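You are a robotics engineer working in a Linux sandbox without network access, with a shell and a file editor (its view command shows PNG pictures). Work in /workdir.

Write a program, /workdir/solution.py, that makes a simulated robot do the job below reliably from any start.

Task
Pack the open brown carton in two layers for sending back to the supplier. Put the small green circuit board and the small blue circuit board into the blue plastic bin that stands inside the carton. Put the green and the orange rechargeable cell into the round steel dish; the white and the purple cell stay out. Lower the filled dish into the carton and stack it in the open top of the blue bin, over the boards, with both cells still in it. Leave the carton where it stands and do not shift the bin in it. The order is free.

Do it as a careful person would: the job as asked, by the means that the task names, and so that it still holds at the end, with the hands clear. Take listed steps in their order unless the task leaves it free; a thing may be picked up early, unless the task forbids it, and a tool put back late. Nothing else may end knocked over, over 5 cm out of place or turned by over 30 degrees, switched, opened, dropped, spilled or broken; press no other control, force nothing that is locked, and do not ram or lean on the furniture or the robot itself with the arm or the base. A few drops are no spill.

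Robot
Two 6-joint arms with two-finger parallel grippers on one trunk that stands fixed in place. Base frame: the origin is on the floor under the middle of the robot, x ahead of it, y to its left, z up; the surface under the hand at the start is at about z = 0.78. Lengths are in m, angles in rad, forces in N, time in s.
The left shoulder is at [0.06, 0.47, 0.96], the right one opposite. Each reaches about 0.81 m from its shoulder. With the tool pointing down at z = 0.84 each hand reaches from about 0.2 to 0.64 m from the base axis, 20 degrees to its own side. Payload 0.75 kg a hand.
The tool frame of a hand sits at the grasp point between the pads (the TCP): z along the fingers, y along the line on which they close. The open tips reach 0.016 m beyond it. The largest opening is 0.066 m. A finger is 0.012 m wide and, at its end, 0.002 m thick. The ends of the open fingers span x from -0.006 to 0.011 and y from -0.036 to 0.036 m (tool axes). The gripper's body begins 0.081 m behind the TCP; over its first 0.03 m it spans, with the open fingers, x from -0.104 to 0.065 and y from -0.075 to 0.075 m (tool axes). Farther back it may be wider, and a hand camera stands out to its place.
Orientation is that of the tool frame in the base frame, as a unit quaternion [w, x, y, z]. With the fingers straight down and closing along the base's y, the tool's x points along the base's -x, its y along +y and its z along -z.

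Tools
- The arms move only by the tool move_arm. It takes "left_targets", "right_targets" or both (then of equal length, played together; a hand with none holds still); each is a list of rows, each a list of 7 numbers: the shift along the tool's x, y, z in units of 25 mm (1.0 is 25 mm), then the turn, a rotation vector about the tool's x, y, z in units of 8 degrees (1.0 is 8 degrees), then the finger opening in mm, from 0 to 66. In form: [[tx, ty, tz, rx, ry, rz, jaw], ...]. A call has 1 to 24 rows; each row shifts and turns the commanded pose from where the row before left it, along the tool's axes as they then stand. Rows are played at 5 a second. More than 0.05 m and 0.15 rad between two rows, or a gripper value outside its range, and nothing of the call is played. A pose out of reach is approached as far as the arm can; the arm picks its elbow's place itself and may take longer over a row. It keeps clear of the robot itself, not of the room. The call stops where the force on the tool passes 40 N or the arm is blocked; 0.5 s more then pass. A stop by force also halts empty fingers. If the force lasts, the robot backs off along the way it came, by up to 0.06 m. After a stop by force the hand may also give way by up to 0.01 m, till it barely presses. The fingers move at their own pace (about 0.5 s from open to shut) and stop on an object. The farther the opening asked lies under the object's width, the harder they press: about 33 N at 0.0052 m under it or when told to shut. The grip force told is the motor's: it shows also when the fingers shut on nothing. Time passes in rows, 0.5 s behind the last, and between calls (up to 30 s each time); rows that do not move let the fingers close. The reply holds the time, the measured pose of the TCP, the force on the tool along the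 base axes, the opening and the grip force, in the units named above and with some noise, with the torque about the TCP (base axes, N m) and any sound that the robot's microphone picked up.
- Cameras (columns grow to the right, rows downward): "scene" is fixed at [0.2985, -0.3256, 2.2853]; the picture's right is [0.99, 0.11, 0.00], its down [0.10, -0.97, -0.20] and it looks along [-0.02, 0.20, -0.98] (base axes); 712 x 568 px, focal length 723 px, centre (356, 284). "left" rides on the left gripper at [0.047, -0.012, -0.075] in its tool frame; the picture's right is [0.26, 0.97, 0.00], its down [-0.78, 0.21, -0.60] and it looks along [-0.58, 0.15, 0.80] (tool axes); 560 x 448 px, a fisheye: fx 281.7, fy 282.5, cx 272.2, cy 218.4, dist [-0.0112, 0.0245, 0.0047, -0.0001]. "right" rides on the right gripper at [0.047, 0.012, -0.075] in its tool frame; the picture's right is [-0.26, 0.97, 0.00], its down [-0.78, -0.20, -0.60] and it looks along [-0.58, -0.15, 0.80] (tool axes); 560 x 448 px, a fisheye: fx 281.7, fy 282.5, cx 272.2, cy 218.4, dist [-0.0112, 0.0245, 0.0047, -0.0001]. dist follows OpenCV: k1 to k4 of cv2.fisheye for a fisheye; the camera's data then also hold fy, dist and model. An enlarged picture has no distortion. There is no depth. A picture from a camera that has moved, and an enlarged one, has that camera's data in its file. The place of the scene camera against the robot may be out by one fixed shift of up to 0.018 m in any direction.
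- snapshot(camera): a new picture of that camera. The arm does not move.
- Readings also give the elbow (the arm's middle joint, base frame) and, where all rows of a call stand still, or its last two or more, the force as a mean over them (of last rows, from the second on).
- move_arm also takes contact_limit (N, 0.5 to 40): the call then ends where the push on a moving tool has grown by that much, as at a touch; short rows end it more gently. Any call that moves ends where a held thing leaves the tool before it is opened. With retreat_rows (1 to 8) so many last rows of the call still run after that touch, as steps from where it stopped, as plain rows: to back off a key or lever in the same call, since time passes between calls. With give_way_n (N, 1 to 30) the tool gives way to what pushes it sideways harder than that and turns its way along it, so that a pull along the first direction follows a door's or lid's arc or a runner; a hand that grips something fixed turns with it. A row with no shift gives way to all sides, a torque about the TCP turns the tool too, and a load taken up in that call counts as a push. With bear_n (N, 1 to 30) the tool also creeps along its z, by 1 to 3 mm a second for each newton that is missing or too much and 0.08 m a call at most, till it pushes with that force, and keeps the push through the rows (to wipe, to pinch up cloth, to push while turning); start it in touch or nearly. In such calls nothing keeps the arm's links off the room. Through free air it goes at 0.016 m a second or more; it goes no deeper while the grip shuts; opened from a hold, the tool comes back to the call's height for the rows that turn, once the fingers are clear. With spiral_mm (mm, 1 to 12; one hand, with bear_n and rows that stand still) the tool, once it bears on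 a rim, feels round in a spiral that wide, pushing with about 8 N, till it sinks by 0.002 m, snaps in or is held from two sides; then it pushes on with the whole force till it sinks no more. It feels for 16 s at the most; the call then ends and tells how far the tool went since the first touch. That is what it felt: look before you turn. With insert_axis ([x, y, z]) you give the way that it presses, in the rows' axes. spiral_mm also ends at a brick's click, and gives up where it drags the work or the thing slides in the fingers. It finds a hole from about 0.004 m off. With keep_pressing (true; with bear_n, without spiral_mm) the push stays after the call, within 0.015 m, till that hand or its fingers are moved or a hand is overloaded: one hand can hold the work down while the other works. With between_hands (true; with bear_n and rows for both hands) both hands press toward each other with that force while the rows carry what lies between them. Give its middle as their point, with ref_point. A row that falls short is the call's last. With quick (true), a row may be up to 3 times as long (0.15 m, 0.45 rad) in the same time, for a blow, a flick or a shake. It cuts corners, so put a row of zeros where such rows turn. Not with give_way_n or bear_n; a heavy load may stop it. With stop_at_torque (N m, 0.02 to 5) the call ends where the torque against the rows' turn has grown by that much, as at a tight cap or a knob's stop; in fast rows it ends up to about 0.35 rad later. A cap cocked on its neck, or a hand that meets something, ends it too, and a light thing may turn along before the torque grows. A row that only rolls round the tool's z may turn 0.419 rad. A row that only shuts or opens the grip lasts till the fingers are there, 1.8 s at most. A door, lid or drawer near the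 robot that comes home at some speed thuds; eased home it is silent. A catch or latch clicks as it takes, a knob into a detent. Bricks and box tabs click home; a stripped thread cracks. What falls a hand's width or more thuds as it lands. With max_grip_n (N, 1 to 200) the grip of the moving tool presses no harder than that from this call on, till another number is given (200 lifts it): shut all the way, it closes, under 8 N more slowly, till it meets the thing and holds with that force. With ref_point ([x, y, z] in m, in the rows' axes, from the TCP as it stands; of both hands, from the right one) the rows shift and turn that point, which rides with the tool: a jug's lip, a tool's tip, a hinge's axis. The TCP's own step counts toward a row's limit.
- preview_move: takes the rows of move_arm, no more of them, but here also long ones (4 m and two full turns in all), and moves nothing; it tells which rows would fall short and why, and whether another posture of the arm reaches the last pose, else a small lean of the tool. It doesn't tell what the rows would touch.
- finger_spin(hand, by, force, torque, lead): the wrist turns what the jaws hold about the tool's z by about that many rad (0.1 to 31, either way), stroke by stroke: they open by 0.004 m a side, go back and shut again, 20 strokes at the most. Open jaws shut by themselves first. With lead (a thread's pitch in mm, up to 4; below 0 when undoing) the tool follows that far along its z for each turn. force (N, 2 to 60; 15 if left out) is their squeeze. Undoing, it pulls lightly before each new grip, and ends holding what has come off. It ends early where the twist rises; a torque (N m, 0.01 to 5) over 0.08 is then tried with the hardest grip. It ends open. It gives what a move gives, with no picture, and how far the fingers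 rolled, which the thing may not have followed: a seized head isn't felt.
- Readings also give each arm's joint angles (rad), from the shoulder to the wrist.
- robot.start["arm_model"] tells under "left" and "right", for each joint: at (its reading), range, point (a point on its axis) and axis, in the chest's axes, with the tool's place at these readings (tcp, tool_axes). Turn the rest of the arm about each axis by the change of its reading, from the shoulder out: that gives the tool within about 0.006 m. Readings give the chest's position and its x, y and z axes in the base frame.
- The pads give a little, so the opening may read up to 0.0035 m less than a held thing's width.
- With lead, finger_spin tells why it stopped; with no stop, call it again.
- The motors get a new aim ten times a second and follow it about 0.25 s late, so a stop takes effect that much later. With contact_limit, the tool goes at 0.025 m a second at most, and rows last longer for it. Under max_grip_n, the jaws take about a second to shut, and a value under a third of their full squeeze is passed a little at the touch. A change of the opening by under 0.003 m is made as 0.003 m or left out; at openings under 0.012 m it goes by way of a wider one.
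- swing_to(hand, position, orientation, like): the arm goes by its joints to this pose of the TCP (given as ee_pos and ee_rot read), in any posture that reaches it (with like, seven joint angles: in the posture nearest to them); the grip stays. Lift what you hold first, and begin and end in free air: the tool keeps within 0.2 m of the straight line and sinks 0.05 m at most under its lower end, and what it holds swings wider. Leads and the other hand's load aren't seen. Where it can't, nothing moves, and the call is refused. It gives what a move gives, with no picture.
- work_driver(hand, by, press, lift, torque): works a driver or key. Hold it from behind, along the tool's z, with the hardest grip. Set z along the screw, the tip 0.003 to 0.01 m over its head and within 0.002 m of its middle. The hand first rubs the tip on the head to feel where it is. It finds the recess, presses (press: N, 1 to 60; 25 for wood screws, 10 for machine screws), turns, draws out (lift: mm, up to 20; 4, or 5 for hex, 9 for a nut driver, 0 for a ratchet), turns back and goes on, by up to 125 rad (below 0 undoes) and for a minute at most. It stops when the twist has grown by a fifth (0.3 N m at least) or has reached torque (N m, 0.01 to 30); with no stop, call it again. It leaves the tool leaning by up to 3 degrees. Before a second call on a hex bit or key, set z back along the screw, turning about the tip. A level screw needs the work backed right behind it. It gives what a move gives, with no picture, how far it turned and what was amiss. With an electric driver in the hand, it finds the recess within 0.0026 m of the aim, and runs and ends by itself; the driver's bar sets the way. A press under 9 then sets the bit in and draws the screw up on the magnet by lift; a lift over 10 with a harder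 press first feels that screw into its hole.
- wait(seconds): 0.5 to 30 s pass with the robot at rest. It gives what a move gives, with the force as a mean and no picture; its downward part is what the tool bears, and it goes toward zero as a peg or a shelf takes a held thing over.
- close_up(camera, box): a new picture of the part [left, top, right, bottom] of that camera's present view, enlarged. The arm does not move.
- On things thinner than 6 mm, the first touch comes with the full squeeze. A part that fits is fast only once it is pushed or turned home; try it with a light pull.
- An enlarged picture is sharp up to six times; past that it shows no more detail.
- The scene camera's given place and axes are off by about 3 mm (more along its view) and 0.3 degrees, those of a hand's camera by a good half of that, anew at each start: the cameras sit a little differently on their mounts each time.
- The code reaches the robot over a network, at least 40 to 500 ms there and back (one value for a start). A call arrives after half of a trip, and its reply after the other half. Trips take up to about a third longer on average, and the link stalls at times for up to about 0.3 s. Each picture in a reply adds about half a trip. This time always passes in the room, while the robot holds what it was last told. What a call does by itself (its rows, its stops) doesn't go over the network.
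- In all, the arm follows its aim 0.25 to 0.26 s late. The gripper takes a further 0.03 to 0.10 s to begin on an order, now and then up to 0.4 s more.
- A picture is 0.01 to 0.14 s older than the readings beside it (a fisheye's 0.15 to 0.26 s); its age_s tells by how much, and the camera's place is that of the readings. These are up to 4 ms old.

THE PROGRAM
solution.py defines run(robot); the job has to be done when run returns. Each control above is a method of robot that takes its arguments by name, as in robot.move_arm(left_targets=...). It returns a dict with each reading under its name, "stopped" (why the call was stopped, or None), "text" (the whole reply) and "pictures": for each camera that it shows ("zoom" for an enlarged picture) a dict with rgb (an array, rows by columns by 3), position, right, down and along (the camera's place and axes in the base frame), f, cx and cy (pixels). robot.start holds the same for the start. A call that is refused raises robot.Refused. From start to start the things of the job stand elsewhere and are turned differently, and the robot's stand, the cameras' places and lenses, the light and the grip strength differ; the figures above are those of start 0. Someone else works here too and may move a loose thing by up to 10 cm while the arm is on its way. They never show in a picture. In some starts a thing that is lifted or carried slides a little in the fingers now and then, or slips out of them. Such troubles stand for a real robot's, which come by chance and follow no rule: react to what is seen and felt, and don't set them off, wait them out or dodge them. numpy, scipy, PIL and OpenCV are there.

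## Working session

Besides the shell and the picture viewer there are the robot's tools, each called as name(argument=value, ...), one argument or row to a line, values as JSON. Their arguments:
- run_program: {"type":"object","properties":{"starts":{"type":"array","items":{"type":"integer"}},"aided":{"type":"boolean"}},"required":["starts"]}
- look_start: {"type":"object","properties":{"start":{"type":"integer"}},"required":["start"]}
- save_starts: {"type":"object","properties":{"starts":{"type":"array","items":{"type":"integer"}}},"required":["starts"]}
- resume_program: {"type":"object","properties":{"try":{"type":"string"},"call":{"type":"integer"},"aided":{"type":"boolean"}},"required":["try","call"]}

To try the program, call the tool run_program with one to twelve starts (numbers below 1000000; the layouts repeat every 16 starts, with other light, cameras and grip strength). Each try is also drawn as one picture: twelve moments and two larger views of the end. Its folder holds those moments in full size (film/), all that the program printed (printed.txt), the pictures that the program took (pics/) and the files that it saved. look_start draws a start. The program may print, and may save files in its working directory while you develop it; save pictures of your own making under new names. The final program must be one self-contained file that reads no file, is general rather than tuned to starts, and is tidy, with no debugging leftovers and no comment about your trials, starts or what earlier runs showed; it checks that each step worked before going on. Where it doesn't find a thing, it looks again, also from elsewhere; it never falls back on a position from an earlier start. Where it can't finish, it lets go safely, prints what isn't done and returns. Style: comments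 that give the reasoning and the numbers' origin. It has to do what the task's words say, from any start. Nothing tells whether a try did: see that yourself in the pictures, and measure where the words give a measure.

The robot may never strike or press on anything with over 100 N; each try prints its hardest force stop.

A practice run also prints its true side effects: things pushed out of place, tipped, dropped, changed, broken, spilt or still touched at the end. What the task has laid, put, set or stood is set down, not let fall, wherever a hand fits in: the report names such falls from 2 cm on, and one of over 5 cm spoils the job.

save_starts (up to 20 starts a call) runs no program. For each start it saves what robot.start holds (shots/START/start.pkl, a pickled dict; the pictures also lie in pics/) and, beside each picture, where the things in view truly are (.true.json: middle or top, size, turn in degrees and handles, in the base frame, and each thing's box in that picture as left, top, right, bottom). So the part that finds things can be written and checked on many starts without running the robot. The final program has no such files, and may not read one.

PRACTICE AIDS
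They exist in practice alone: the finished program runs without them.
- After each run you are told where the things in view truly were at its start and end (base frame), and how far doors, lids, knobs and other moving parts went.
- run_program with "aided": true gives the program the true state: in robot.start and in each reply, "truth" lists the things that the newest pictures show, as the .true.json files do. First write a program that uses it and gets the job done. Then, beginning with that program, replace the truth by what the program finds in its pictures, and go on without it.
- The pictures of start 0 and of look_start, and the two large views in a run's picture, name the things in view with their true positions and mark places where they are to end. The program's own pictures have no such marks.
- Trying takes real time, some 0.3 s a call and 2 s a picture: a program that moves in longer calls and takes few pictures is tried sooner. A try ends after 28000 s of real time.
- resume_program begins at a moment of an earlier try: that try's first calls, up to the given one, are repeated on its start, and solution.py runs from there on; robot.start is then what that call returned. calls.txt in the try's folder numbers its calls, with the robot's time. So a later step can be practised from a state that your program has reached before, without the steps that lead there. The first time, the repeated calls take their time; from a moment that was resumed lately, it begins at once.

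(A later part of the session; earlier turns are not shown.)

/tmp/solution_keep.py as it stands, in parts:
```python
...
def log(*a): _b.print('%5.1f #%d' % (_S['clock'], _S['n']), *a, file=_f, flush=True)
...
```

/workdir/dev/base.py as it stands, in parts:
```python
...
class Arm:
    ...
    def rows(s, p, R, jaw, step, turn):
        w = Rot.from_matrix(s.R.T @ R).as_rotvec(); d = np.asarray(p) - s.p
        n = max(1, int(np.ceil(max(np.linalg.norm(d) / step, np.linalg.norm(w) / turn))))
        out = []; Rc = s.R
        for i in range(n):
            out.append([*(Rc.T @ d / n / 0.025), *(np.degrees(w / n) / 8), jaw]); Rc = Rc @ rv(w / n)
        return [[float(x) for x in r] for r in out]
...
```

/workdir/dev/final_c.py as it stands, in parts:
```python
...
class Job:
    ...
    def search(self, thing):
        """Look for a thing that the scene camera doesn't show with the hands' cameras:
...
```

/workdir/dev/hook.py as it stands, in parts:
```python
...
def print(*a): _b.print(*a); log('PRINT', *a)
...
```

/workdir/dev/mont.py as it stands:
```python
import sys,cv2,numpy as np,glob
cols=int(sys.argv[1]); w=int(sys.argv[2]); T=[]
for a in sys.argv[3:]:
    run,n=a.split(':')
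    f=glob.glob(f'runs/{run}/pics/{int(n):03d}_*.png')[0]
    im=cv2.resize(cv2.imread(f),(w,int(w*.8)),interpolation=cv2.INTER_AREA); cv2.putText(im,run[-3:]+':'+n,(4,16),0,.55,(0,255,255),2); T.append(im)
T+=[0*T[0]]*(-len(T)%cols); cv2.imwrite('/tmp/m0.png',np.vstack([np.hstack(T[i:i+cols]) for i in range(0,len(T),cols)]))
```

```bash
cd /workdir && ls runs/049_start409/pics | grep png | tail -42 | tr '\n' ' '; echo; ls runs/049_start408/pics | grep png | tail -42 | tr '\n' ' '; echo; ls runs/049_start404/pics | grep png | grep right | tail -22 | tr '\n' ' '; tail -75 runs/049_start408/calls.txt | tr '\n' ';'
```

```text
161_zoom.png 163_right.png 168_right.png 173_right.png 176_right.png 181_right.png 188_right.png 190_scene.png 191_zoom.png 192_zoom.png 193_zoom.png 194_zoom.png 195_zoom.png 197_right.png 202_right.png 207_right.png 209_right.png 214_right.png 220_right.png 222_scene.png 223_zoom.png 224_zoom.png 225_zoom.png 226_zoom.png 227_zoom.png 229_right.png 233_right.png 240_right.png 242_right.png 246_right.png 253_right.png 262_right.png 264_scene.png 265_zoom.png 266_zoom.png 267_zoom.png 269_left.png 272_left.png 278_scene.png 279_zoom.png 280_zoom.png 281_zoom.png 
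188_zoom.png 189_zoom.png 190_zoom.png 191_zoom.png 192_zoom.png 195_right.png 199_right.png 204_right.png 208_right.png 212_right.png 219_right.png 221_scene.png 222_zoom.png 223_zoom.png 224_zoom.png 225_zoom.png 226_zoom.png 228_right.png 232_right.png 239_right.png 243_scene.png 244_zoom.png 245_zoom.png 246_zoom.png 247_zoom.png 248_zoom.png 249_zoom.png 250_zoom.png 251_zoom.png 252_zoom.png 253_zoom.png 255_right.png 260_right.png 266_right.png 268_right.png 271_right.png 278_right.png 285_right.png 288_scene.png 289_zoom.png 290_zoom.png 291_zoom.png 
165_right.png 171_right.png 181_right.png 186_right.png 191_right.png 193_right.png 198_right.png 204_right.png 214_right.png 218_right.png 225_right.png 227_right.png 246_right.png 250_right.png 257_right.png 276_right.png 280_right.png 287_right.png 289_right.png 293_right.png 300_right.png 306_right.png 181 302.3 s snapshot;182 304.2 s move_arm;183 305.6 s move_arm;184 307.1 s move_arm;185 309.6 s move_arm;186 311.0 s move_arm;187 311.2 s snapshot;188 315.9 s move_arm;189 316.1 s snapshot;190 316.7 s close_up;191 317.1 s close_up;192 317.6 s close_up;193 318.2 s close_up;194 319.0 s close_up;195 324.3 s move_arm;196 324.5 s snapshot;197 326.7 s move_arm;198 328.5 s move_arm;199 330.1 s move_arm;200 330.3 s snapshot;201 332.2 s move_arm;202 333.5 s move_arm;203 335.0 s move_arm;204 336.7 s move_arm;205 339.1 s move_arm;206 339.3 s snapshot;207 342.6 s move_arm;208 344.1 s move_arm;209 347.7 s move_arm;210 347.9 s snapshot;211 348.5 s close_up;212 348.9 s close_up;213 349.5 s close_up;214 350.3 s close_up;215 351.0 s close_up;216 351.7 s close_up;217 352.4 s close_up;218 354.6 s close_up;219 355.3 s close_up;220 356.0 s close_up;221 361.7 s move_arm;222 361.9 s snapshot;223 364.1 s move_arm;224 365.9 s move_arm;225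 367.5 s move_arm;226 367.8 s snapshot;227 369.9 s move_arm;228 371.2 s move_arm;229 372.5 s move_arm;230 374.2 s move_arm;231 376.6 s move_arm;232 376.8 s snapshot;233 381.9 s move_arm;234 382.1 s snapshot;235 388.8 s move_arm;236 389.0 s snapshot;237 391.0 s move_arm;238 392.8 s move_arm;239 394.5 s move_arm;240 396.2 s move_arm;241 397.7 s move_arm;242 399.2 s move_arm;243 399.5 s snapshot;244 401.2 s move_arm;245 402.5 s move_arm;246 403.6 s move_arm;247 405.3 s move_arm;248 407.7 s move_arm;249 409.0 s move_arm;250 409.2 s snapshot;251 414.3 s move_arm;252 414.5 s snapshot;253 414.9 s close_up;254 415.3 s close_up;255 415.7 s close_up;
```

View /workdir/runs/049_start409/film.png

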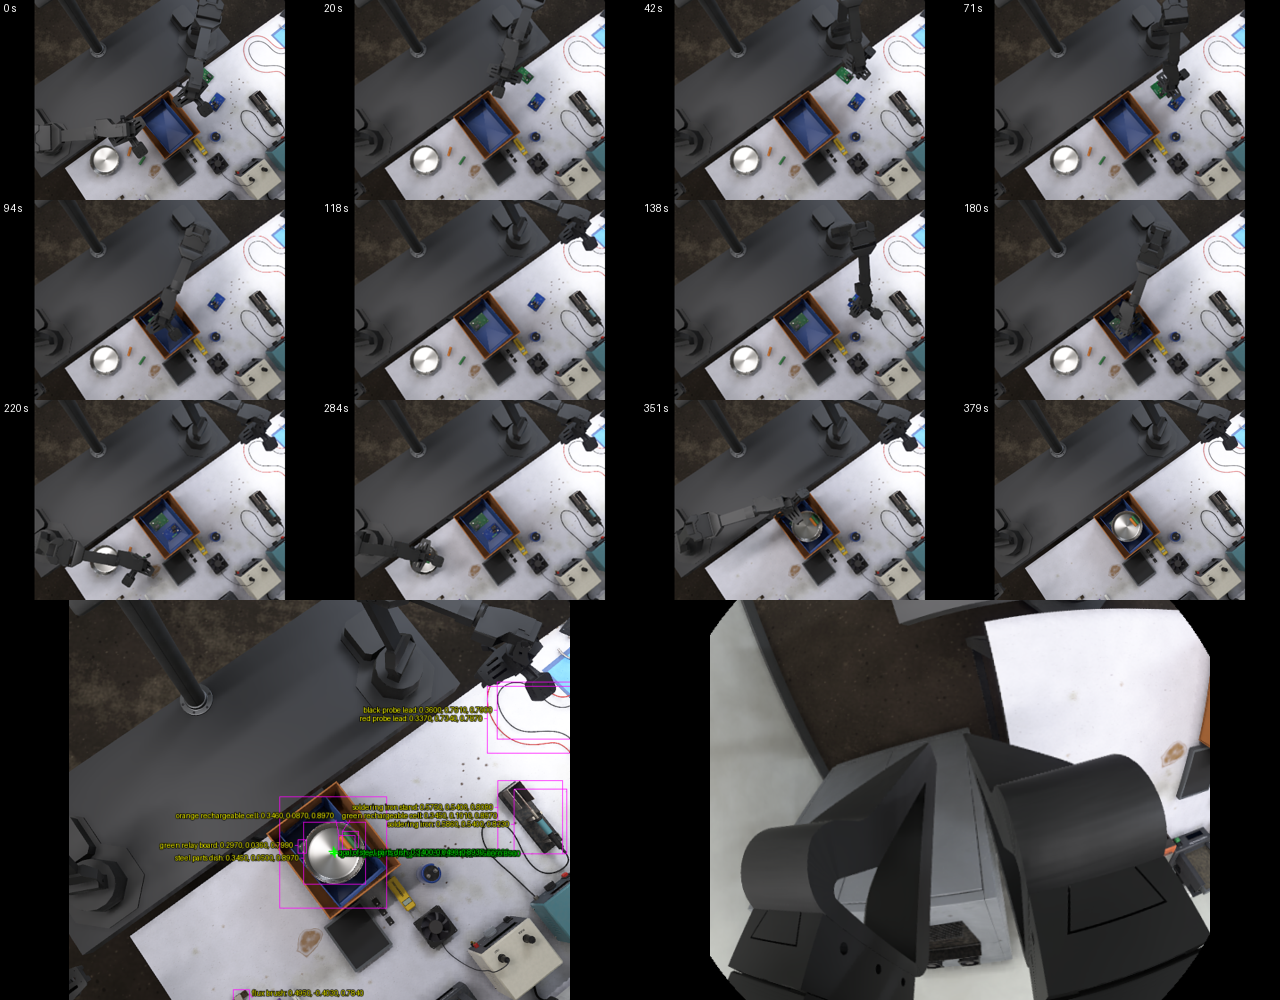

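run_program(
  starts=[412,413,414,415],
)

```text
start 412: the program ran to its end; ended at 400 s after 247 calls; force stops 1, the hardest at 40 N; side effects: none; picture: runs/050_start412/film.png
truly, at the start (base frame, m): green relay board middle [0.297, 0.372, 0.791], turned 9.0 degrees; repair bin middle [0.34, 0.049, 0.846], turned -86.0 degrees; burnt blue relay board middle [0.426, 0.229, 0.791], turned 0.0 degrees; green rechargeable cell middle [0.433, -0.288, 0.787], turned 91.0 degrees; screw dish top [0.28, -0.29, 0.794], turned 150.0 degrees; orange rechargeable cell middle [0.45, -0.2, 0.787], turned -84.0 degrees; steel parts dish middle [0.28, -0.29, 0.801], turned 150.0 degrees; open carton middle [0.34, 0.05, 0.87], turned -3.0 degrees; large blue capacitor middle [0.53, 0.22, 0.822], turned -90.0 degrees; power transistor middle [0.507, 0.07, 0.782], turned -90.0 degrees; yellow capacitor discharger middle [0.541, 0.135, 0.788], turned -90.0 degrees; fresh carbon filter cassette middle [0.55, -0.02, 0.787], turned -90.0 degrees; power transistor middle [0.537, 0.07, 0.782], turned -90.0 degrees
truly, at the end (base frame, m): green relay board middle [0.297, 0.032, 0.799], turned -86.0 degrees; repair bin middle [0.34, 0.049, 0.846], turned -86.0 degrees; burnt blue relay board middle [0.391, 0.06, 0.799], turned 79.0 degrees; green rechargeable cell middle [0.395, 0.058, 0.893], turned -165.0 degrees; screw dish top [0.344, 0.05, 0.889], turned 14.0 degrees; orange rechargeable cell middle [0.365, 0.097, 0.895], turned 62.0 degrees; steel parts dish middle [0.344, 0.05, 0.896], turned 14.0 degrees; red probe lead middle [0.337, 0.734, 0.787]; black probe lead middle [0.36, 0.761, 0.79]; flux brush middle [0.495, -0.403,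 0.784], turned -90.0 degrees; soldering iron stand middle [0.575, 0.54, 0.808], turned -90.0 degrees
truly, parts that move: test fan rotor turns from 0 (shut) to 360 (open) degrees: 0 at the start, 0 to 0 on the way, 0 at the end; voltage dial turns from 0 (shut) to 180 (open) degrees: 0 at the start, 0 to 0 on the way, 0 at the end; preheater dial turns from 0 (shut) to 140 (open) degrees: 0 at the start, 0 to 0 on the way, 0 at the end
Setback: the dish slipped out of the fingers

start 413: the program ran to its end; ended at 415 s after 238 calls; force stops 0; side effects: none; picture: runs/050_start413/film.png
truly, at the start (base frame, m): green relay board middle [0.264, 0.406, 0.791], turned -95.0 degrees; repair bin middle [0.34, 0.099, 0.846], turned -86.0 degrees; burnt blue relay board middle [0.408, 0.402, 0.791], turned -112.0 degrees; green rechargeable cell middle [0.428, -0.039, 0.787], turned -95.0 degrees; screw dish top [0.328, -0.231, 0.794], turned 89.0 degrees; orange rechargeable cell middle [0.455, -0.253, 0.787], turned -110.0 degrees; steel parts dish middle [0.328, -0.231, 0.801], turned 89.0 degrees; open carton middle [0.34, 0.1, 0.87], turned -3.0 degrees; large blue capacitor middle [0.53, 0.27, 0.822], turned -90.0 degrees; fresh carbon filter cassette middle [0.55, 0.03, 0.787], turned -90.0 degrees; power transistor middle [0.507, 0.12, 0.782], turned -90.0 degrees; yellow capacitor discharger middle [0.541, 0.185, 0.788], turned -90.0 degrees; power transistor middle [0.537, 0.12, 0.782], turned -90.0 degrees; power transistor middle [0.567, 0.12, 0.782], turned -90.0 degrees; white rechargeable cell middle [0.58, -0.19, 0.787], turned -90.0 degrees
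truly, at the end (base frame, m): green relay board middle [0.385, 0.113, 0.799], turned 94.0 degrees; repair bin middle [0.34, 0.099, 0.846], turned -86.0 degrees; burnt blue relay board middle [0.287, 0.078, 0.799], turned -85.0 degrees; green rechargeable cell middle [0.328, 0.149, 0.896], turned 108.0 degrees; screw dish top [0.342, 0.099, 0.888], turned 152.0 degrees; orange rechargeable cell middle [0.352, 0.059, 0.895], turned 101.0 degrees; steel parts dish middle [0.342, 0.099, 0.895], turned 152.0 degrees; red probe lead middle [0.337, 0.784, 0.787]; black probe lead middle [0.36, 0.811, 0.79]; soldering iron stand middle [0.575, 0.59, 0.808], turned -90.0 degrees; flux brush middle [0.495, -0.353, 0.784], turned -90.0 degrees
truly, parts that move: test fan rotor turns from 0 (shut) to 360 (open) degrees: 0 at the start, 0 to 0 on the way, 0 at the end; power supply switch slides from 0 (shut) to 12 (open) mm: -0 at the start, -0 to -0 on the way, -0 at the end; voltage dial turns from 0 (shut) to 180 (open) degrees: 0 at the start, 0 to 0 on the way, 0 at the end; soldering temperature dial turns from 0 (shut) to 180 (open) degrees: 0 at the start, 0 to 0 on the way, 0 at the end; preheater dial turns from 0 (shut) to 140 (open) degrees: 0 at the start, 0 to 0 on the way, 0 at the end

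start 414: the program ran to its end; ended at 530 s after 286 calls; force stops 0; side effects: none; picture: runs/050_start414/film.png
truly, at the start (base frame, m): green relay board middle [0.369, 0.323, 0.791], turned 75.0 degrees; repair bin middle [0.34, -0.001, 0.846], turned -86.0 degrees; burnt blue relay board middle [0.382, 0.179, 0.791], turned 23.0 degrees; green rechargeable cell middle [0.421, -0.163, 0.787], turned 166.0 degrees; screw dish top [0.282, -0.204, 0.794], turned -89.0 degrees; orange rechargeable cell middle [0.382, -0.351, 0.787], turned -87.0 degrees; steel parts dish middle [0.282, -0.204, 0.801], turned -89.0 degrees; open carton middle [0.34, 0.0, 0.87], turned -3.0 degrees; large blue capacitor middle [0.53, 0.17, 0.822], turned -90.0 degrees; power transistor middle [0.506, 0.02, 0.782], turned -90.0 degrees; yellow capacitor discharger middle [0.541, 0.085, 0.788], turned -90.0 degrees; fresh carbon filter cassette middle [0.55, -0.07, 0.787], turned -90.0 degrees; power transistor middle [0.536, 0.02, 0.782], turned -90.0 degrees; white rechargeable cell middle [0.58, -0.29, 0.787], turned -90.0 degrees; power transistor middle [0.566, 0.02, 0.782], turned -90.0 degrees; purple rechargeable cell middle [0.58, -0.33, 0.787], turned -90.0 degrees
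truly, at the end (base frame, m): green relay board middle [0.298, -0.015, 0.799], turned -88.0 degrees; repair bin middle [0.34, -0.001, 0.846], turned -86.0 degrees; burnt blue relay board middle [0.383, 0.015, 0.799], turned 94.0 degrees; green rechargeable cell middle [0.345, 0.052, 0.897], turned 92.0 degrees; screw dish top [0.349, 0.0, 0.889], turned 97.0 degrees; orange rechargeable cell middle [0.389, 0.031, 0.897], turned 34.0 degrees; steel parts dish middle [0.348, 0.0, 0.896], turned 97.0 degrees; red probe lead middle [0.337, 0.684, 0.787]; black probe lead middle [0.36, 0.711, 0.79]; flux brush middle [0.495, -0.453, 0.784], turned -90.0 degrees; soldering iron stand middle [0.575, 0.49, 0.808], turned -90.0 degrees; red test probe middle [0.569, 0.695, 0.785], turned -90.0 degrees
truly, parts that move: multimeter dial turns from 0 (shut) to 120 (open) degrees: 0 at the start, 0 to 0 on the way, 0 at the end; test fan rotor turns from 0 (shut) to 360 (open) degrees: 0 at the start, 0 to 0 on the way, 0 at the end; multimeter light button slides from 0 (shut) to 2 (open) mm: -0 at the start, -0 to -0 on the way, -0 at the end; power supply switch slides from 0 (shut) to 12 (open) mm: -0 at the start, -0 to -0 on the way, -0 at the end; voltage dial turns from 0 (shut) to 180 (open) degrees: 0 at the start, 0 to 0 on the way, 0 at the end; soldering temperature dial turns from 0 (shut) to 180 (open) degrees: 0 at the start, 0 to 0 on the way, 0 at the end; preheater dial turns from 0 (shut) to 140 (open) degrees: 0 at the start, 0 to 0 on the way, 0 at the end
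Setback: the green board is not where it was

start 415: the program ran to its end; ended at 421 s after 262 calls; force stops 0; side effects: none; picture: runs/050_start415/film.png
truly, at the start (base frame, m): green relay board middle [0.271, 0.331, 0.791], turned -5.0 degrees; repair bin middle [0.34, 0.099, 0.846], turned -86.0 degrees; burnt blue relay board middle [0.428, 0.42, 0.791], turned 86.0 degrees; green rechargeable cell middle [0.414, -0.052, 0.787], turned 161.0 degrees; screw dish top [0.261, -0.175, 0.794], turned 7.0 degrees; orange rechargeable cell middle [0.393, -0.178, 0.787], turned 37.0 degrees; steel parts dish middle [0.261, -0.175, 0.801], turned 7.0 degrees; open carton middle [0.34, 0.1, 0.87], turned -3.0 degrees; large blue capacitor middle [0.53, 0.27, 0.822], turned -90.0 degrees; yellow capacitor discharger middle [0.541, 0.185, 0.788], turned -90.0 degrees; power transistor middle [0.507, 0.12, 0.782], turned -90.0 degrees; power transistor middle [0.537, 0.12, 0.782], turned -90.0 degrees; fresh carbon filter cassette middle [0.55, 0.03, 0.787], turned -90.0 degrees; power transistor middle [0.567, 0.12, 0.782], turned -90.0 degrees; test fan rotor middle [0.65, 0.205, 0.793], turned to 0.0 degrees (shut 0.0, open 360.0); spare cooling fan middle [0.65, 0.205, 0.792], turned -90.0 degrees
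truly, at the end (base frame, m): green relay board middle [0.391, 0.114, 0.799], turned 92.0 degrees; repair bin middle [0.34, 0.1, 0.846], turned -86.0 degrees; burnt blue relay board middle [0.282, 0.08, 0.799], turned -84.0 degrees; green rechargeable cell middle [0.38, 0.092, 0.896], turned -71.0 degrees; screw dish top [0.343, 0.1, 0.889], turned 150.0 degrees; orange rechargeable cell middle [0.363, 0.14, 0.896], turned -98.0 degrees; steel parts dish middle [0.343, 0.1, 0.896], turned 150.0 degrees; red probe lead middle [0.337, 0.784, 0.787]; black probe lead middle [0.36, 0.811, 0.79]; flux brush middle [0.495, -0.353, 0.784], turned -90.0 degrees; soldering iron stand middle [0.575, 0.59, 0.808], turned -90.0 degrees; soldering iron middle [0.586, 0.59, 0.823], turned -90.0 degrees
truly, parts that move: test fan rotor turns from 0 (shut) to 360 (open) degrees: 0 at the start, 0 to 0 on the way, 0 at the end; soldering temperature dial turns from 0 (shut) to 180 (open) degrees: 0 at the start, 0 to 0 on the way, 0 at the end; power supply switch slides from 0 (shut) to 12 (open) mm: -0 at the start, -0 to -0 on the way, -0 at the end; preheater dial turns from 0 (shut) to 140 (open) degrees: 0 at the start, 0 to 0 on the way, 0 at the end
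```

```bash
cd /workdir && ls runs/050_start412/pics | grep png | tail -34 | tr '\n' ' '; echo; tail -72 runs/050_start412/calls.txt | tr '\n' ';'; echo; cat dev/lean.py; cat dev/stops.py; ls runs/050_start412 runs/050_start412/film
```

```text
185_zoom.png 186_zoom.png 188_right.png 193_right.png 198_right.png 200_right.png 205_right.png 211_right.png 213_scene.png 214_zoom.png 215_zoom.png 216_zoom.png 217_zoom.png 218_zoom.png 220_right.png 224_right.png 231_right.png 235_scene.png 236_zoom.png 237_zoom.png 238_zoom.png 239_zoom.png 240_zoom.png 242_right.png 246_right.png 253_right.png 255_right.png 261_right.png 269_right.png 277_right.png 279_scene.png 280_zoom.png 281_zoom.png 282_zoom.png 
176 285.1 s move_arm;177 286.8 s move_arm;178 289.3 s move_arm;179 290.6 s move_arm;180 290.7 s snapshot;181 294.4 s move_arm;182 294.5 s snapshot;183 294.9 s close_up;184 295.3 s close_up;185 295.7 s close_up;186 296.2 s close_up;187 296.9 s close_up;188 301.9 s move_arm;189 302.1 s snapshot;190 304.2 s move_arm;191 305.8 s move_arm;192 307.3 s move_arm;193 307.4 s snapshot;194 309.2 s move_arm;195 310.5 s move_arm;196 311.9 s move_arm;197 313.6 s move_arm;198 315.9 s move_arm;199 316.0 s snapshot;200 320.5 s move_arm;201 322.1 s move_arm;202 325.7 s move_arm;203 325.8 s snapshot;204 326.3 s close_up;205 326.6 s close_up;206 326.9 s close_up;207 327.4 s close_up;208 328.0 s close_up;209 334.5 s move_arm;210 334.6 s snapshot;211 336.8 s move_arm;212 338.5 s move_arm;213 340.1 s move_arm;214 340.2 s snapshot;215 342.3 s move_arm;216 343.6 s move_arm;217 344.9 s move_arm;218 346.5 s move_arm;219 348.8 s move_arm;220 348.9 s snapshot;221 353.4 s move_arm;222 353.5 s snapshot;223 360.2 s move_arm;224 365.7 s move_arm;225 371.2 s move_arm;226 373.2 s move_arm;227 373.4 s snapshot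;228 375.6 s move_arm;229 376.8 s move_arm;230 378.5 s move_arm;231 380.1 s move_arm;232 381.6 s move_arm;233 383.0 s move_arm;234 384.5 s move_arm;235 384.6 s snapshot;236 386.0 s move_arm;237 387.3 s move_arm;238 388.4 s move_arm;239 390.0 s move_arm;240 392.3 s move_arm;241 393.6 s move_arm;242 393.8 s snapshot;243 399.2 s move_arm;244 399.3 s snapshot;245 399.6 s close_up;246 399.9 s close_up;247 400.3 s close_up;
import pickle,numpy as np,sys,glob
for p in sorted(sum([glob.glob('/workdir/runs/%s*/states.pkl'%a) for a in sys.argv[1:]],[])):
    S=pickle.load(open(p,'rb')); last=None; print(p.split('/')[-2],end=' ')
    for k,v in S.items():
        spot,f=v[2][4]
        if spot=='bin':
            yaw=v[0][35]; z=f[:3,2]; c,s=np.cos(yaw),np.sin(yaw)
            key=(round(np.degrees(c*z[0]+s*z[1]),1),round(np.degrees(-s*z[0]+c*z[1]),1))
            if last is None or np.abs(np.subtract(key,last)).max()>0.3: print('#%d along %.1f across %.1f |'%(k,*key),end=' '); last=key
    print()
exec(open('/workdir/dev/lib.py').read())
for f in [r for a in sys.argv[1:] for r in sorted(glob.glob('/workdir/runs/%s*/log.pkl'%a))]:
    L=pickle.load(open(f,'rb')); big=[]; g=[]
    for i,(n,k,r) in enumerate(L):
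        if n!='move_arm': continue
        s='left' if 'left_targets' in k else 'right'; F=np.linalg.norm(r[s+'_wrist_force']); el=r[s+'_joint angles'][3]
        if k[s+'_targets'][0][6]==0 and r[s+'_opening']<0.006 and s=='right': g.append(r[s+'_grasp_force'])
        if r['stopped']: print('   STOP',f.split('/')[-2],i,s,len(k[s+'_targets']),np.array(r[s+'_ee_pos'])*1000,'el %.2f F %.0f'%(el,F),r['stopped'][:14],r['stopped'][30:62])
        elif F>30: big.append('%s#%d %.0fN el%.2f'%(s[0],i,F,el))
    print(f.split('/')[-2],'grip %.0f'%np.median(g or [0]),*big[:6],sep=' | ')
runs/050_start412:
calls.txt
film
film.png
pics
printed.txt
solution.py

runs/050_start412/film:
00_0s.png
01_21s.png
02_45s.png
03_66s.png
04_92s.png
05_113s.png
06_155s.png
07_186s.png
08_232s.png
09_280s.png
10_344s.png
11_400s.png
```

```bash
cd /workdir && python dev/mont.py 3 560 049_start408:232 049_start408:239 049_start408:244 049_start408:260 049_start408:266 049_start408:268
```

```text
(no output)
```

View /tmp/m0.png

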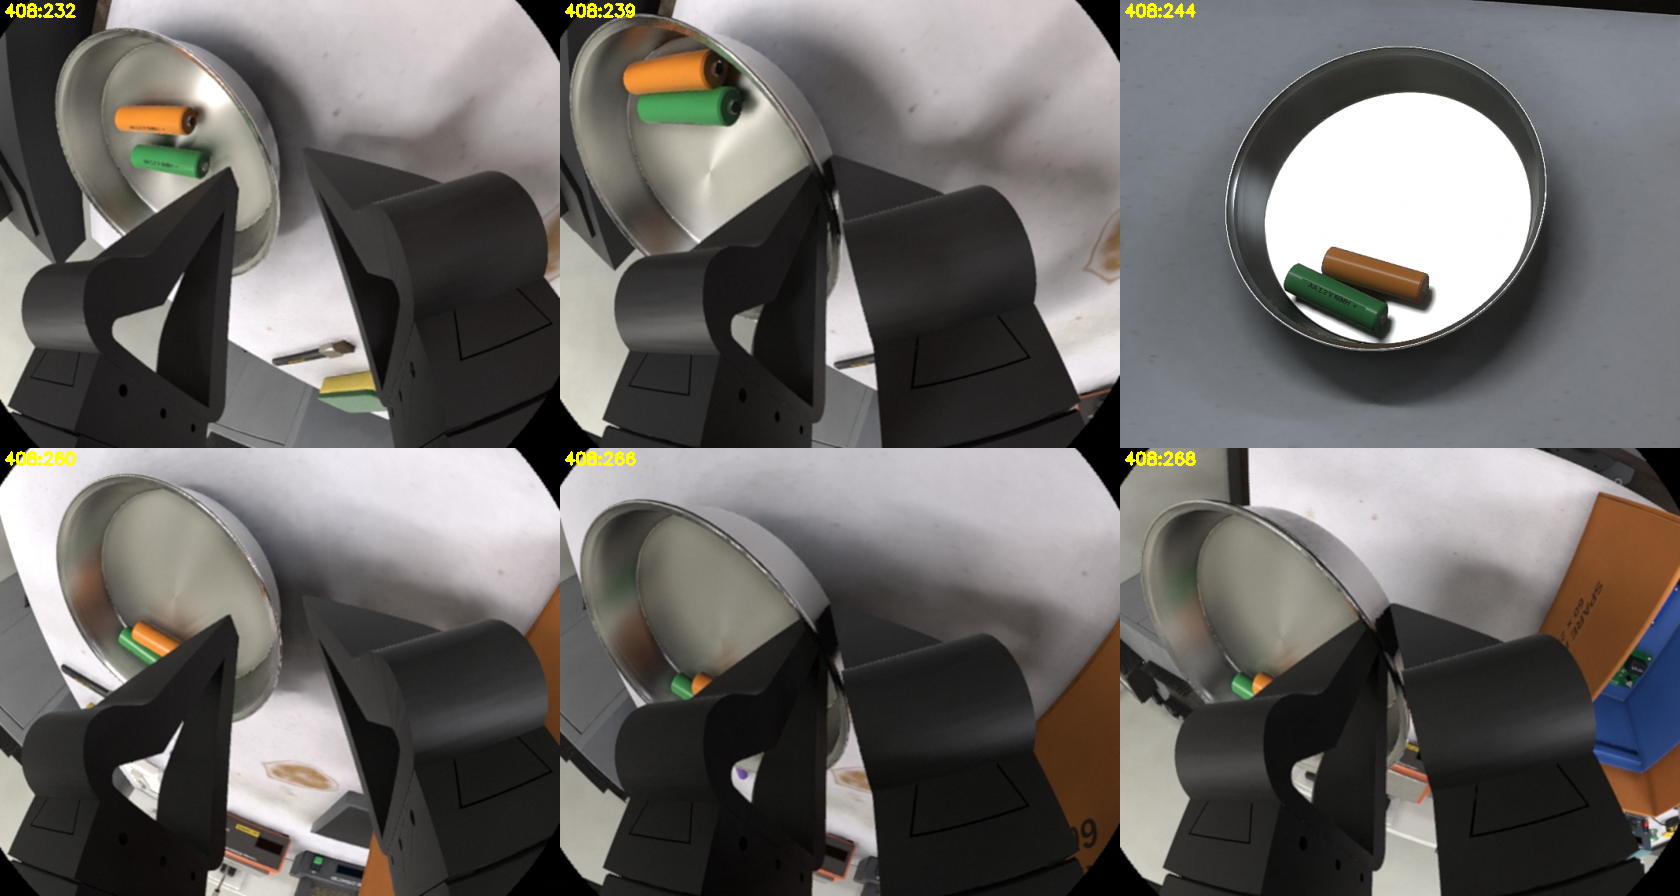

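```bash
cd /workdir && cat > solution.py <<'E'
def run(robot):
    s = robot.start
    print([(k, s[k]) for k in s if k.startswith('right_') and any(w in k for w in ('ee_pos', 'force', 'opening'))], s.get('stopped'), s['text'][-260:])
E
python dev/mont.py 3 560 050_start412:224 050_start412:231 050_start412:236 050_start412:253 050_start412:261 050_start412:269
```

```text
(no output)
```

resume_program(
  try="049_start408",
  call=207,
)

```text
start 408: the program ran to its end; ended at 343 s after 0 calls; force stops 0; side effects: screw dish was dropped, not set down; steel parts dish was let fall 5 cm into its place; picture: runs/051_start408/film.png
truly, at the start (base frame, m): green relay board middle [0.364, 0.327, 0.791], turned 123.0 degrees; repair bin middle [0.34, -0.001, 0.846], turned -86.0 degrees; burnt blue relay board middle [0.409, 0.183, 0.791], turned -15.0 degrees; green rechargeable cell middle [0.45, -0.225, 0.787], turned -73.0 degrees; screw dish top [0.285, -0.306, 0.794], turned 95.0 degrees; orange rechargeable cell middle [0.388, -0.165, 0.787], turned 109.0 degrees; steel parts dish middle [0.285, -0.306, 0.801], turned 95.0 degrees; open carton middle [0.34, 0.0, 0.87], turned -3.0 degrees; large blue capacitor middle [0.53, 0.17, 0.822], turned -90.0 degrees; yellow capacitor discharger middle [0.541, 0.085, 0.788], turned -90.0 degrees; power transistor middle [0.506, 0.02, 0.782], turned -90.0 degrees; fresh carbon filter cassette middle [0.55, -0.07, 0.787], turned -90.0 degrees; power transistor middle [0.536, 0.02, 0.782], turned -90.0 degrees; white rechargeable cell middle [0.58, -0.29, 0.787], turned -90.0 degrees; purple rechargeable cell middle [0.58, -0.33, 0.787], turned -90.0 degrees; power transistor middle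 [0.566, 0.02, 0.782], turned -90.0 degrees
truly, at the end (base frame, m): green relay board middle [0.393, 0.017, 0.799], turned 95.0 degrees; repair bin middle [0.34, -0.001, 0.846], turned -86.0 degrees; burnt blue relay board middle [0.293, -0.015, 0.799], turned -93.0 degrees; green rechargeable cell middle [0.363, -0.311, 0.801], turned -20.0 degrees; screw dish top [0.318, -0.292, 0.794], turned 92.0 degrees; orange rechargeable cell middle [0.351, -0.295, 0.801], turned 168.0 degrees; steel parts dish middle [0.318, -0.292, 0.801], turned 92.0 degrees; open carton middle [0.34, 0.0, 0.87], turned -3.0 degrees; white rechargeable cell middle [0.58, -0.29, 0.787], turned -90.0 degrees; flux brush middle [0.495, -0.453, 0.784], turned -90.0 degrees; purple rechargeable cell middle [0.58, -0.33, 0.787], turned -90.0 degrees; fresh carbon filter cassette middle [0.55, -0.07, 0.787], turned -90.0 degrees; red probe lead middle [0.337, 0.684, 0.787]; black probe lead middle [0.36, 0.711, 0.79]; sponge middle [0.59, -0.45, 0.796]; power transistor middle [0.506, 0.02, 0.782], turned -90.0 degrees
truly, parts that move: multimeter dial turns from 0 (shut) to 120 (open) degrees: 0 at the start, 0 to 0 on the way, 0 at the end; test fan rotor turns from 0 (shut) to 360 (open) degrees: 0 at the start, 0 to 0 on the way, 0 at the end; preheater dial turns from 0 (shut) to 140 (open) degrees: 0 at the start, 0 to 0 on the way, 0 at the end
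[('right_ee_pos', [0.3421, -0.2608, 0.9276]), ('right_wrist_force', [-0.1, 0.4, -0.1]), ('right_opening', 0.0), ('right_grasp_force', 25.7)] stopped in row 8 (right hand): the held thing left the tool; the commanded pose is now the measured one s allow a turn about the tool's z of: [1.571, -4.363]
chest position: [0.0003, 0.0002, 0.96]
chest axes: [[1.0, 0.0, 0.0], [0.0, 1.0, 0.0], [0.0, 0.0, 1.0]]
stopped in row 8 (right hand): the held thing left the tool; the commanded pose is now the measured one
```

resume_program(
  try="050_start412",
  call=200,
)

```text
start 412: the program ran to its end; ended at 321 s after 0 calls; force stops 0; side effects: screw dish was dropped, not set down; steel parts dish was let fall 9 cm into its place; picture: runs/052_start412/film.png
truly, at the start (base frame, m): green relay board middle [0.297, 0.372, 0.791], turned 9.0 degrees; repair bin middle [0.34, 0.049, 0.846], turned -86.0 degrees; burnt blue relay board middle [0.426, 0.229, 0.791], turned 0.0 degrees; green rechargeable cell middle [0.433, -0.288, 0.787], turned 91.0 degrees; screw dish top [0.28, -0.29, 0.794], turned 150.0 degrees; orange rechargeable cell middle [0.45, -0.2, 0.787], turned -84.0 degrees; steel parts dish middle [0.28, -0.29, 0.801], turned 150.0 degrees; open carton middle [0.34, 0.05, 0.87], turned -3.0 degrees; large blue capacitor middle [0.53, 0.22, 0.822], turned -90.0 degrees; power transistor middle [0.507, 0.07, 0.782], turned -90.0 degrees; yellow capacitor discharger middle [0.541, 0.135, 0.788], turned -90.0 degrees; fresh carbon filter cassette middle [0.55, -0.02, 0.787], turned -90.0 degrees; power transistor middle [0.537, 0.07, 0.782], turned -90.0 degrees
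truly, at the end (base frame, m): green relay board middle [0.297, 0.032, 0.799], turned -86.0 degrees; repair bin middle [0.34, 0.049, 0.846], turned -86.0 degrees; burnt blue relay board middle [0.391, 0.06, 0.799], turned 79.0 degrees; green rechargeable cell middle [0.344, -0.186, 0.801], turned -80.0 degrees; screw dish top [0.326, -0.214, 0.794], turned 131.0 degrees; orange rechargeable cell middle [0.375, -0.216, 0.801], turned 0.0 degrees; steel parts dish middle [0.326, -0.214, 0.801], turned 131.0 degrees; flux brush middle [0.495, -0.403, 0.784], turned -90.0 degrees; open carton middle [0.34, 0.05, 0.87], turned -3.0 degrees; white rechargeable cell middle [0.58, -0.24, 0.787], turned -90.0 degrees; purple rechargeable cell middle [0.58, -0.28, 0.787], turned -90.0 degrees; red probe lead middle [0.337, 0.734, 0.787]; black probe lead middle [0.36, 0.761, 0.79]; sponge middle [0.59, -0.4, 0.796]; fresh carbon filter cassette middle [0.55, -0.02, 0.787], turned -90.0 degrees; power transistor middle [0.507, 0.07, 0.782], turned -90.0 degrees
truly, parts that move: test fan rotor turns from 0 (shut) to 360 (open) degrees: 0 at the start, 0 to 0 on the way, 0 at the end; preheater dial turns from 0 (shut) to 140 (open) degrees: 0 at the start, 0 to 0 on the way, 0 at the end
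[('right_ee_pos', [0.3259, -0.2318, 0.9967]), ('right_wrist_force', [-0.3, -0.1, 0.7]), ('right_opening', 0.0), ('right_grasp_force', 25.6)] stopped in row 15 (right hand): the held thing left the tool; the commanded pose is now the measured one ts allow a turn about the tool's z of: [1.571, -4.363]
chest position: [-0.0, 0.0002, 0.96]
chest axes: [[1.0, 0.0, 0.0], [0.0, 1.0, 0.0], [0.0, 0.0, 1.0]]
stopped in row 15 (right hand): the held thing left the tool; the commanded pose is now the measured one
```

View /tmp/m0.png

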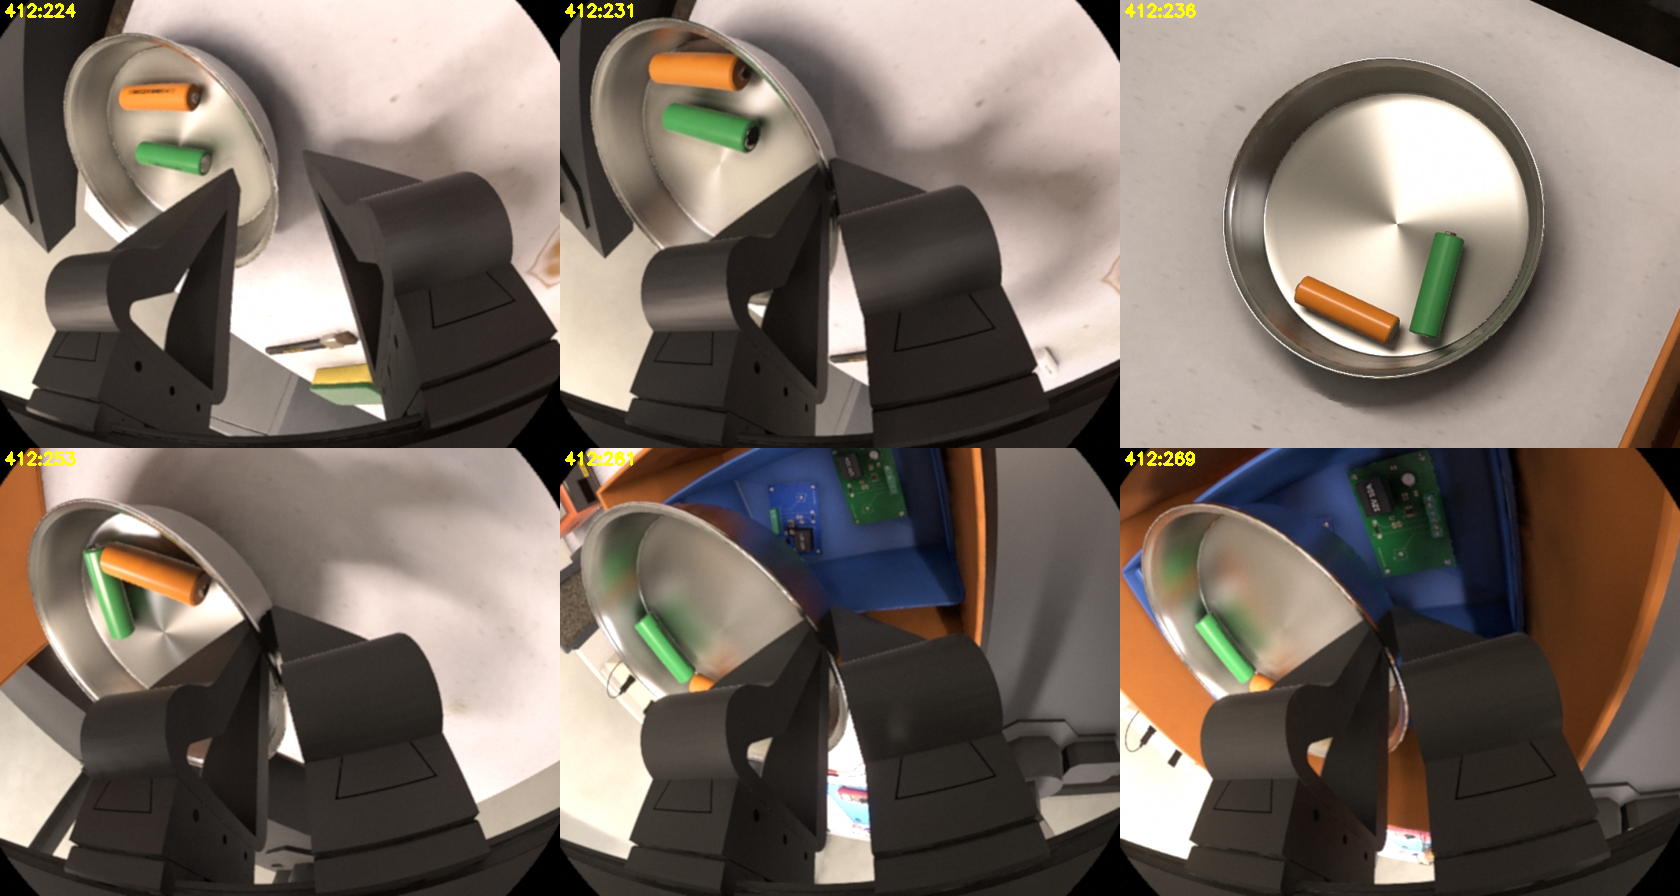

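```bash
cd /workdir && cp dev/final_c.py solution.py && cat dev/sl.py; grep -l "the dish slipped\|dish does not hang" runs/*/printed.txt | tr '\n' ' '
```

```text
import re,sys,glob,numpy as np
np.set_printoptions(precision=0,suppress=True,linewidth=200)
for f in sorted(sum([glob.glob('/workdir/runs/%s*/log.txt'%a) for a in sys.argv[1:]],[])):
    seq=[]; name=None; out=[]
    def flush():
        if len(seq)>1:
            S=np.array(seq); d=S[:,1:4]-S[0,1:4]
            if np.abs(d).max()>2.5: out.append('  %s #%d: '%(name,S[0,0])+' '.join('%s%.1f'%(x,s) for x,s in zip(d[1:],S[1:,4])))
        seq.clear()
    for l in open(f):
        m=re.search(r'plan take the (.*?) \[',l)
        if m: flush(); name=m[1]
        m=re.search(r"#(\d+)   load \w+ \[(.*?)\] held \[(.*?)\]",l)
        if m: seq.append([int(m[1]),*map(float,m[3].split()),max(float(x.strip(" '").split(':')[1]) for x in m[2].split(','))])
    flush(); print(f[14:-8]); [print(o[:200]) for o in out]
runs/018_start14/printed.txt runs/023_start35/printed.txt runs/024_start7/printed.txt runs/029_start116/printed.txt runs/033_start124/printed.txt runs/034_start208/printed.txt runs/042_start301/printed.txt runs/042_start306/printed.txt runs/042_start309/printed.txt runs/049_start404/printed.txt runs/049_start408/printed.txt runs/050_start412/printed.txt 
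```

```bash
cd /workdir && for t in "board slipped" "board does not hang" "cell slipped" "cell does not hang" "dish slipped" "dish does not hang"; do echo "$t: $(grep -c "$t" runs/0{29,33,34,42,49,50}_*/printed.txt | grep -v ':0' | sed 's/runs\/..._start//;s/\/printed.txt//' | tr '\n' ' ')"; done
python - <<'E'
import re,glob,pickle,numpy as np
np.set_printoptions(precision=1,suppress=True,linewidth=220)
for f in sorted(glob.glob('/workdir/runs/029*/log.txt')+glob.glob('/workdir/runs/033*/log.txt')):
    L=pickle.load(open(f[:-3]+'pkl','rb')); name=None; rows=[]
    for l in open(f):
        m=re.search(r'plan take the (.*?) \[',l)
        if m: name=m[1]
        if name=='dish':
            m=re.search(r'#(\d+) jaw 0 (\S+)',l)
            if m: r=L[int(m[1])][2]; rows.append(['F%.0f op%.1f'%(r['right_grasp_force'],r['right_opening']*1000)]); h0=None
            m=re.search(r"#(\d+)   load \w+ \[(.*?)\] held \[(.*?)\] \[(.*?)\] yaw \S+ tilt (\S+)",l)
            if m and rows:
                h=np.array(m[3].split(),float); h0=h if h0 is None else h0
                rows[-1].append('%s t%s'%(h-h0 if h is not h0 else h,m[5]))
    for r in rows: print(f[18:-8],*r[:6])
E
```

```text
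board slipped: 125:1 
board does not hang: 109:1 116:1 130:3 
cell slipped: 
cell does not hang: 
dish slipped: 116:1 124:2 408:1 412:1 
dish does not hang: 208:1 301:2 306:1 309:1 404:2 
start108 F32 op3.7 [  5.7 -54.1  53.2] t1.0 [0.1 0.3 0.1] t0.5 [-1.6 -2.3  1.5] t6.3 [-1.1 -1.9  2. ] t6.3
start109 F33 op3.4 [  2.1 -53.7  53.5] t2.6 [ 4.5 -0.6 -0.5] t5.2 [ 7.1 -1.9  3.9] t2.8 [ 6.6 -1.7  3.3] t6.1
start109 F33 op2.3 [  7.2 -55.7  64.1] t8.0
start110 F23 op3.2 [  7.7 -54.6  51.2] t2.7 [ 0.9 -1.2  1.9] t2.8 [ 2.4 -0.1  1.9] t5.6 [ 2.1 -0.5  1.1] t5.9
start111 F29 op2.6 [  3.5 -54.1  53.3] t0.5 [0.1 0.  1.3] t0.7 [ 1.3 -1.4  1.8] t1.6 [ 1.1 -1.2  1.9] t6.1
start111 F29 op2.2 [  7.8 -54.1  66.5] t9.6
start112 F33 op3.7 [  1.6 -54.1  53. ] t1.3 [ 0.  -0.6  1.4] t1.8 [-1.4 -1.5  2.1] t6.5 [-1.5 -1.   1.7] t5.4
start112 F33 op2.4 [  0.1 -54.6  66. ] t6.4
start113 F33 op3.6 [  1.3 -54.5  52.5] t0.7 [-0.2  0.2  1.5] t1.0 [0.2 0.1 4. ] t9.8 [-0.3  0.3  4.1] t6.1
start114 F32 op2.6 [  0.6 -54.5  54.4] t0.9 [0.1 0.1 0.2] t1.3 [-1.6 -0.8  2. ] t5.3 [ 0.7 -0.1  5.1] t7.2
start115 F33 op2.5 [  2.  -53.4  52.6] t0.8 [-0.1  0.   1.2] t0.9 [-1.3 -1.6  4.7] t6.3 [-0.9 -1.5  4.3] t5.8
start115 F33 op2.2 [  3.4 -55.1  66.9] t5.8
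start116 F27 op2.5 [  0.2 -53.6  54. ] t0.5
start116 F28 op3.7 [  1.3 -52.4  51.8] t0.8 [-0.1 -1.9  2.5] t0.4 [ 0.3 -1.8  4.2] t6.0 [-1.1 -0.6  6.4] t7.4
start116 F28 op2.5 [  2.1 -53.5  67.7] t7.4
start117 F33 op2.9 [ -1.  -53.5  52.6] t2.5 [0.5 0.1 0.7] t2.8 [-0.7 -2.1  2.4] t6.7 [-0.5 -1.7  2.2] t5.8
start117 F33 op2.9 [ -2.  -54.7  57.6] t3.7
start118 F33 op3.0 [ -2.8 -52.6  53.9] t1.9 [ 0.1 -0.8  0.8] t2.0 [ 2.3 -2.1  2.2] t6.8 [ 1.8 -2.   2.1] t5.6
start118 F33 op2.3 [ -1.2 -54.3  62.3] t3.7
start119 F33 op3.5 [ -1.  -54.   51.9] t0.8 [0.  0.1 0.8] t1.6 [-1.3 -0.6  3.4] t7.5 [-1.3 -0.4  2.9] t6.4
start119 F33 op2.2 [ -4.1 -54.6  64.6] t4.3
start120 F33 op2.9 [ -2.1 -55.5  53.2] t3.6 [0.1 0.1 0.9] t4.1 [0.  0.5 0.7] t5.8 [0.4 0.7 0.2] t5.8
start121 F33 op3.7 [  0.7 -53.9  52.1] t1.4 [-0.1  0.1  1.1] t2.5 [1.1 0.1 0.7] t6.4 [ 1.3 -0.3  1.7] t6.8
start122 F27 op3.2 [ -1.6 -52.9  53.4] t1.8 [0.  0.1 0.6] t1.8 [-0.7  0.2  0.4] t7.9 [-1.1  0.1  0.9] t6.5
start123 F33 op2.8 [ -1.4 -53.2  53.7] t2.0 [0.  0.1 0. ] t2.2 [-1.7 -0.5 -0.1] t6.9 [-1.2 -0.8  1.3] t6.2
start124 F21 op4.0 [  1.7 -53.2  52.9] t0.4 [-1.2  1.3  5.2] t3.1 [-0.1  0.5  5.7] t4.1
start124 F21 op3.6 [  9.1 -54.7  52.7] t0.6
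start124 F22 op2.5 [  0.5 -53.7  53. ] t1.9
start124 F21 op2.5 [  5.  -53.5  51.1] t0.7 [ 0.6 -0.3  2.7] t0.6 [ 0.6  3.1 11.7] t9.0 [ 0.2  6.1 15.2] t9.4
start125 F23 op3.8 [  0.  -54.5  53.7] t1.0 [ 0.4  1.3 -0.3] t0.8 [-0.6  2.5 -2.5] t11.6 [-0.6  2.4 -1.7] t5.7
start126 F20 op2.7 [ -1.8 -50.9  56.4] t2.8 [-0.3  0.4  0.7] t3.1 [2.9 0.  4.4] t7.4 [2.8 0.7 5.9] t8.3
start127 F33 op2.6 [ -2.5 -54.2  53.1] t0.8 [0.7 0.  0.8] t1.1 [ 2.  -0.1  1.2] t11.2 [2.2 0.2 1.3] t5.5
start128 F27 op2.9 [  3.1 -55.2  54. ] t1.1 [-0.1  0.   0.3] t1.2 [ 0.9  2.2 -0.4] t6.9 [ 0.2  1.9 -1.3] t6.2
start129 F25 op4.0 [  6.4 -53.3  52.1] t0.2 [0.3 0.1 3.9] t0.7 [1.  0.3 5.1] t6.6
start129 F25 op4.0 [  3.8 -52.7  51.8] t0.2 [ 0.1 -1.4  1.6] t0.3 [-2.  -1.2  2.1] t7.3 [-2.4 -1.1  2.6] t6.7
start130 F33 op3.7 [  1.5 -55.1  57.3] t1.9 [0.4 0.6 0.5] t2.9 [ 1.4  0.7 -0.3] t5.4 [ 1.3  0.8 -0.8] t5.0
start131 F33 op2.5 [  0.8 -53.6  52.1] t1.4 [2.7 0.6 4.9] t5.1 [ 3.5 -0.6 20.7] t7.7 [ 3.8 -0.4 21.3] t3.4 [ 5.9  0.2 23.6] t4.6
```

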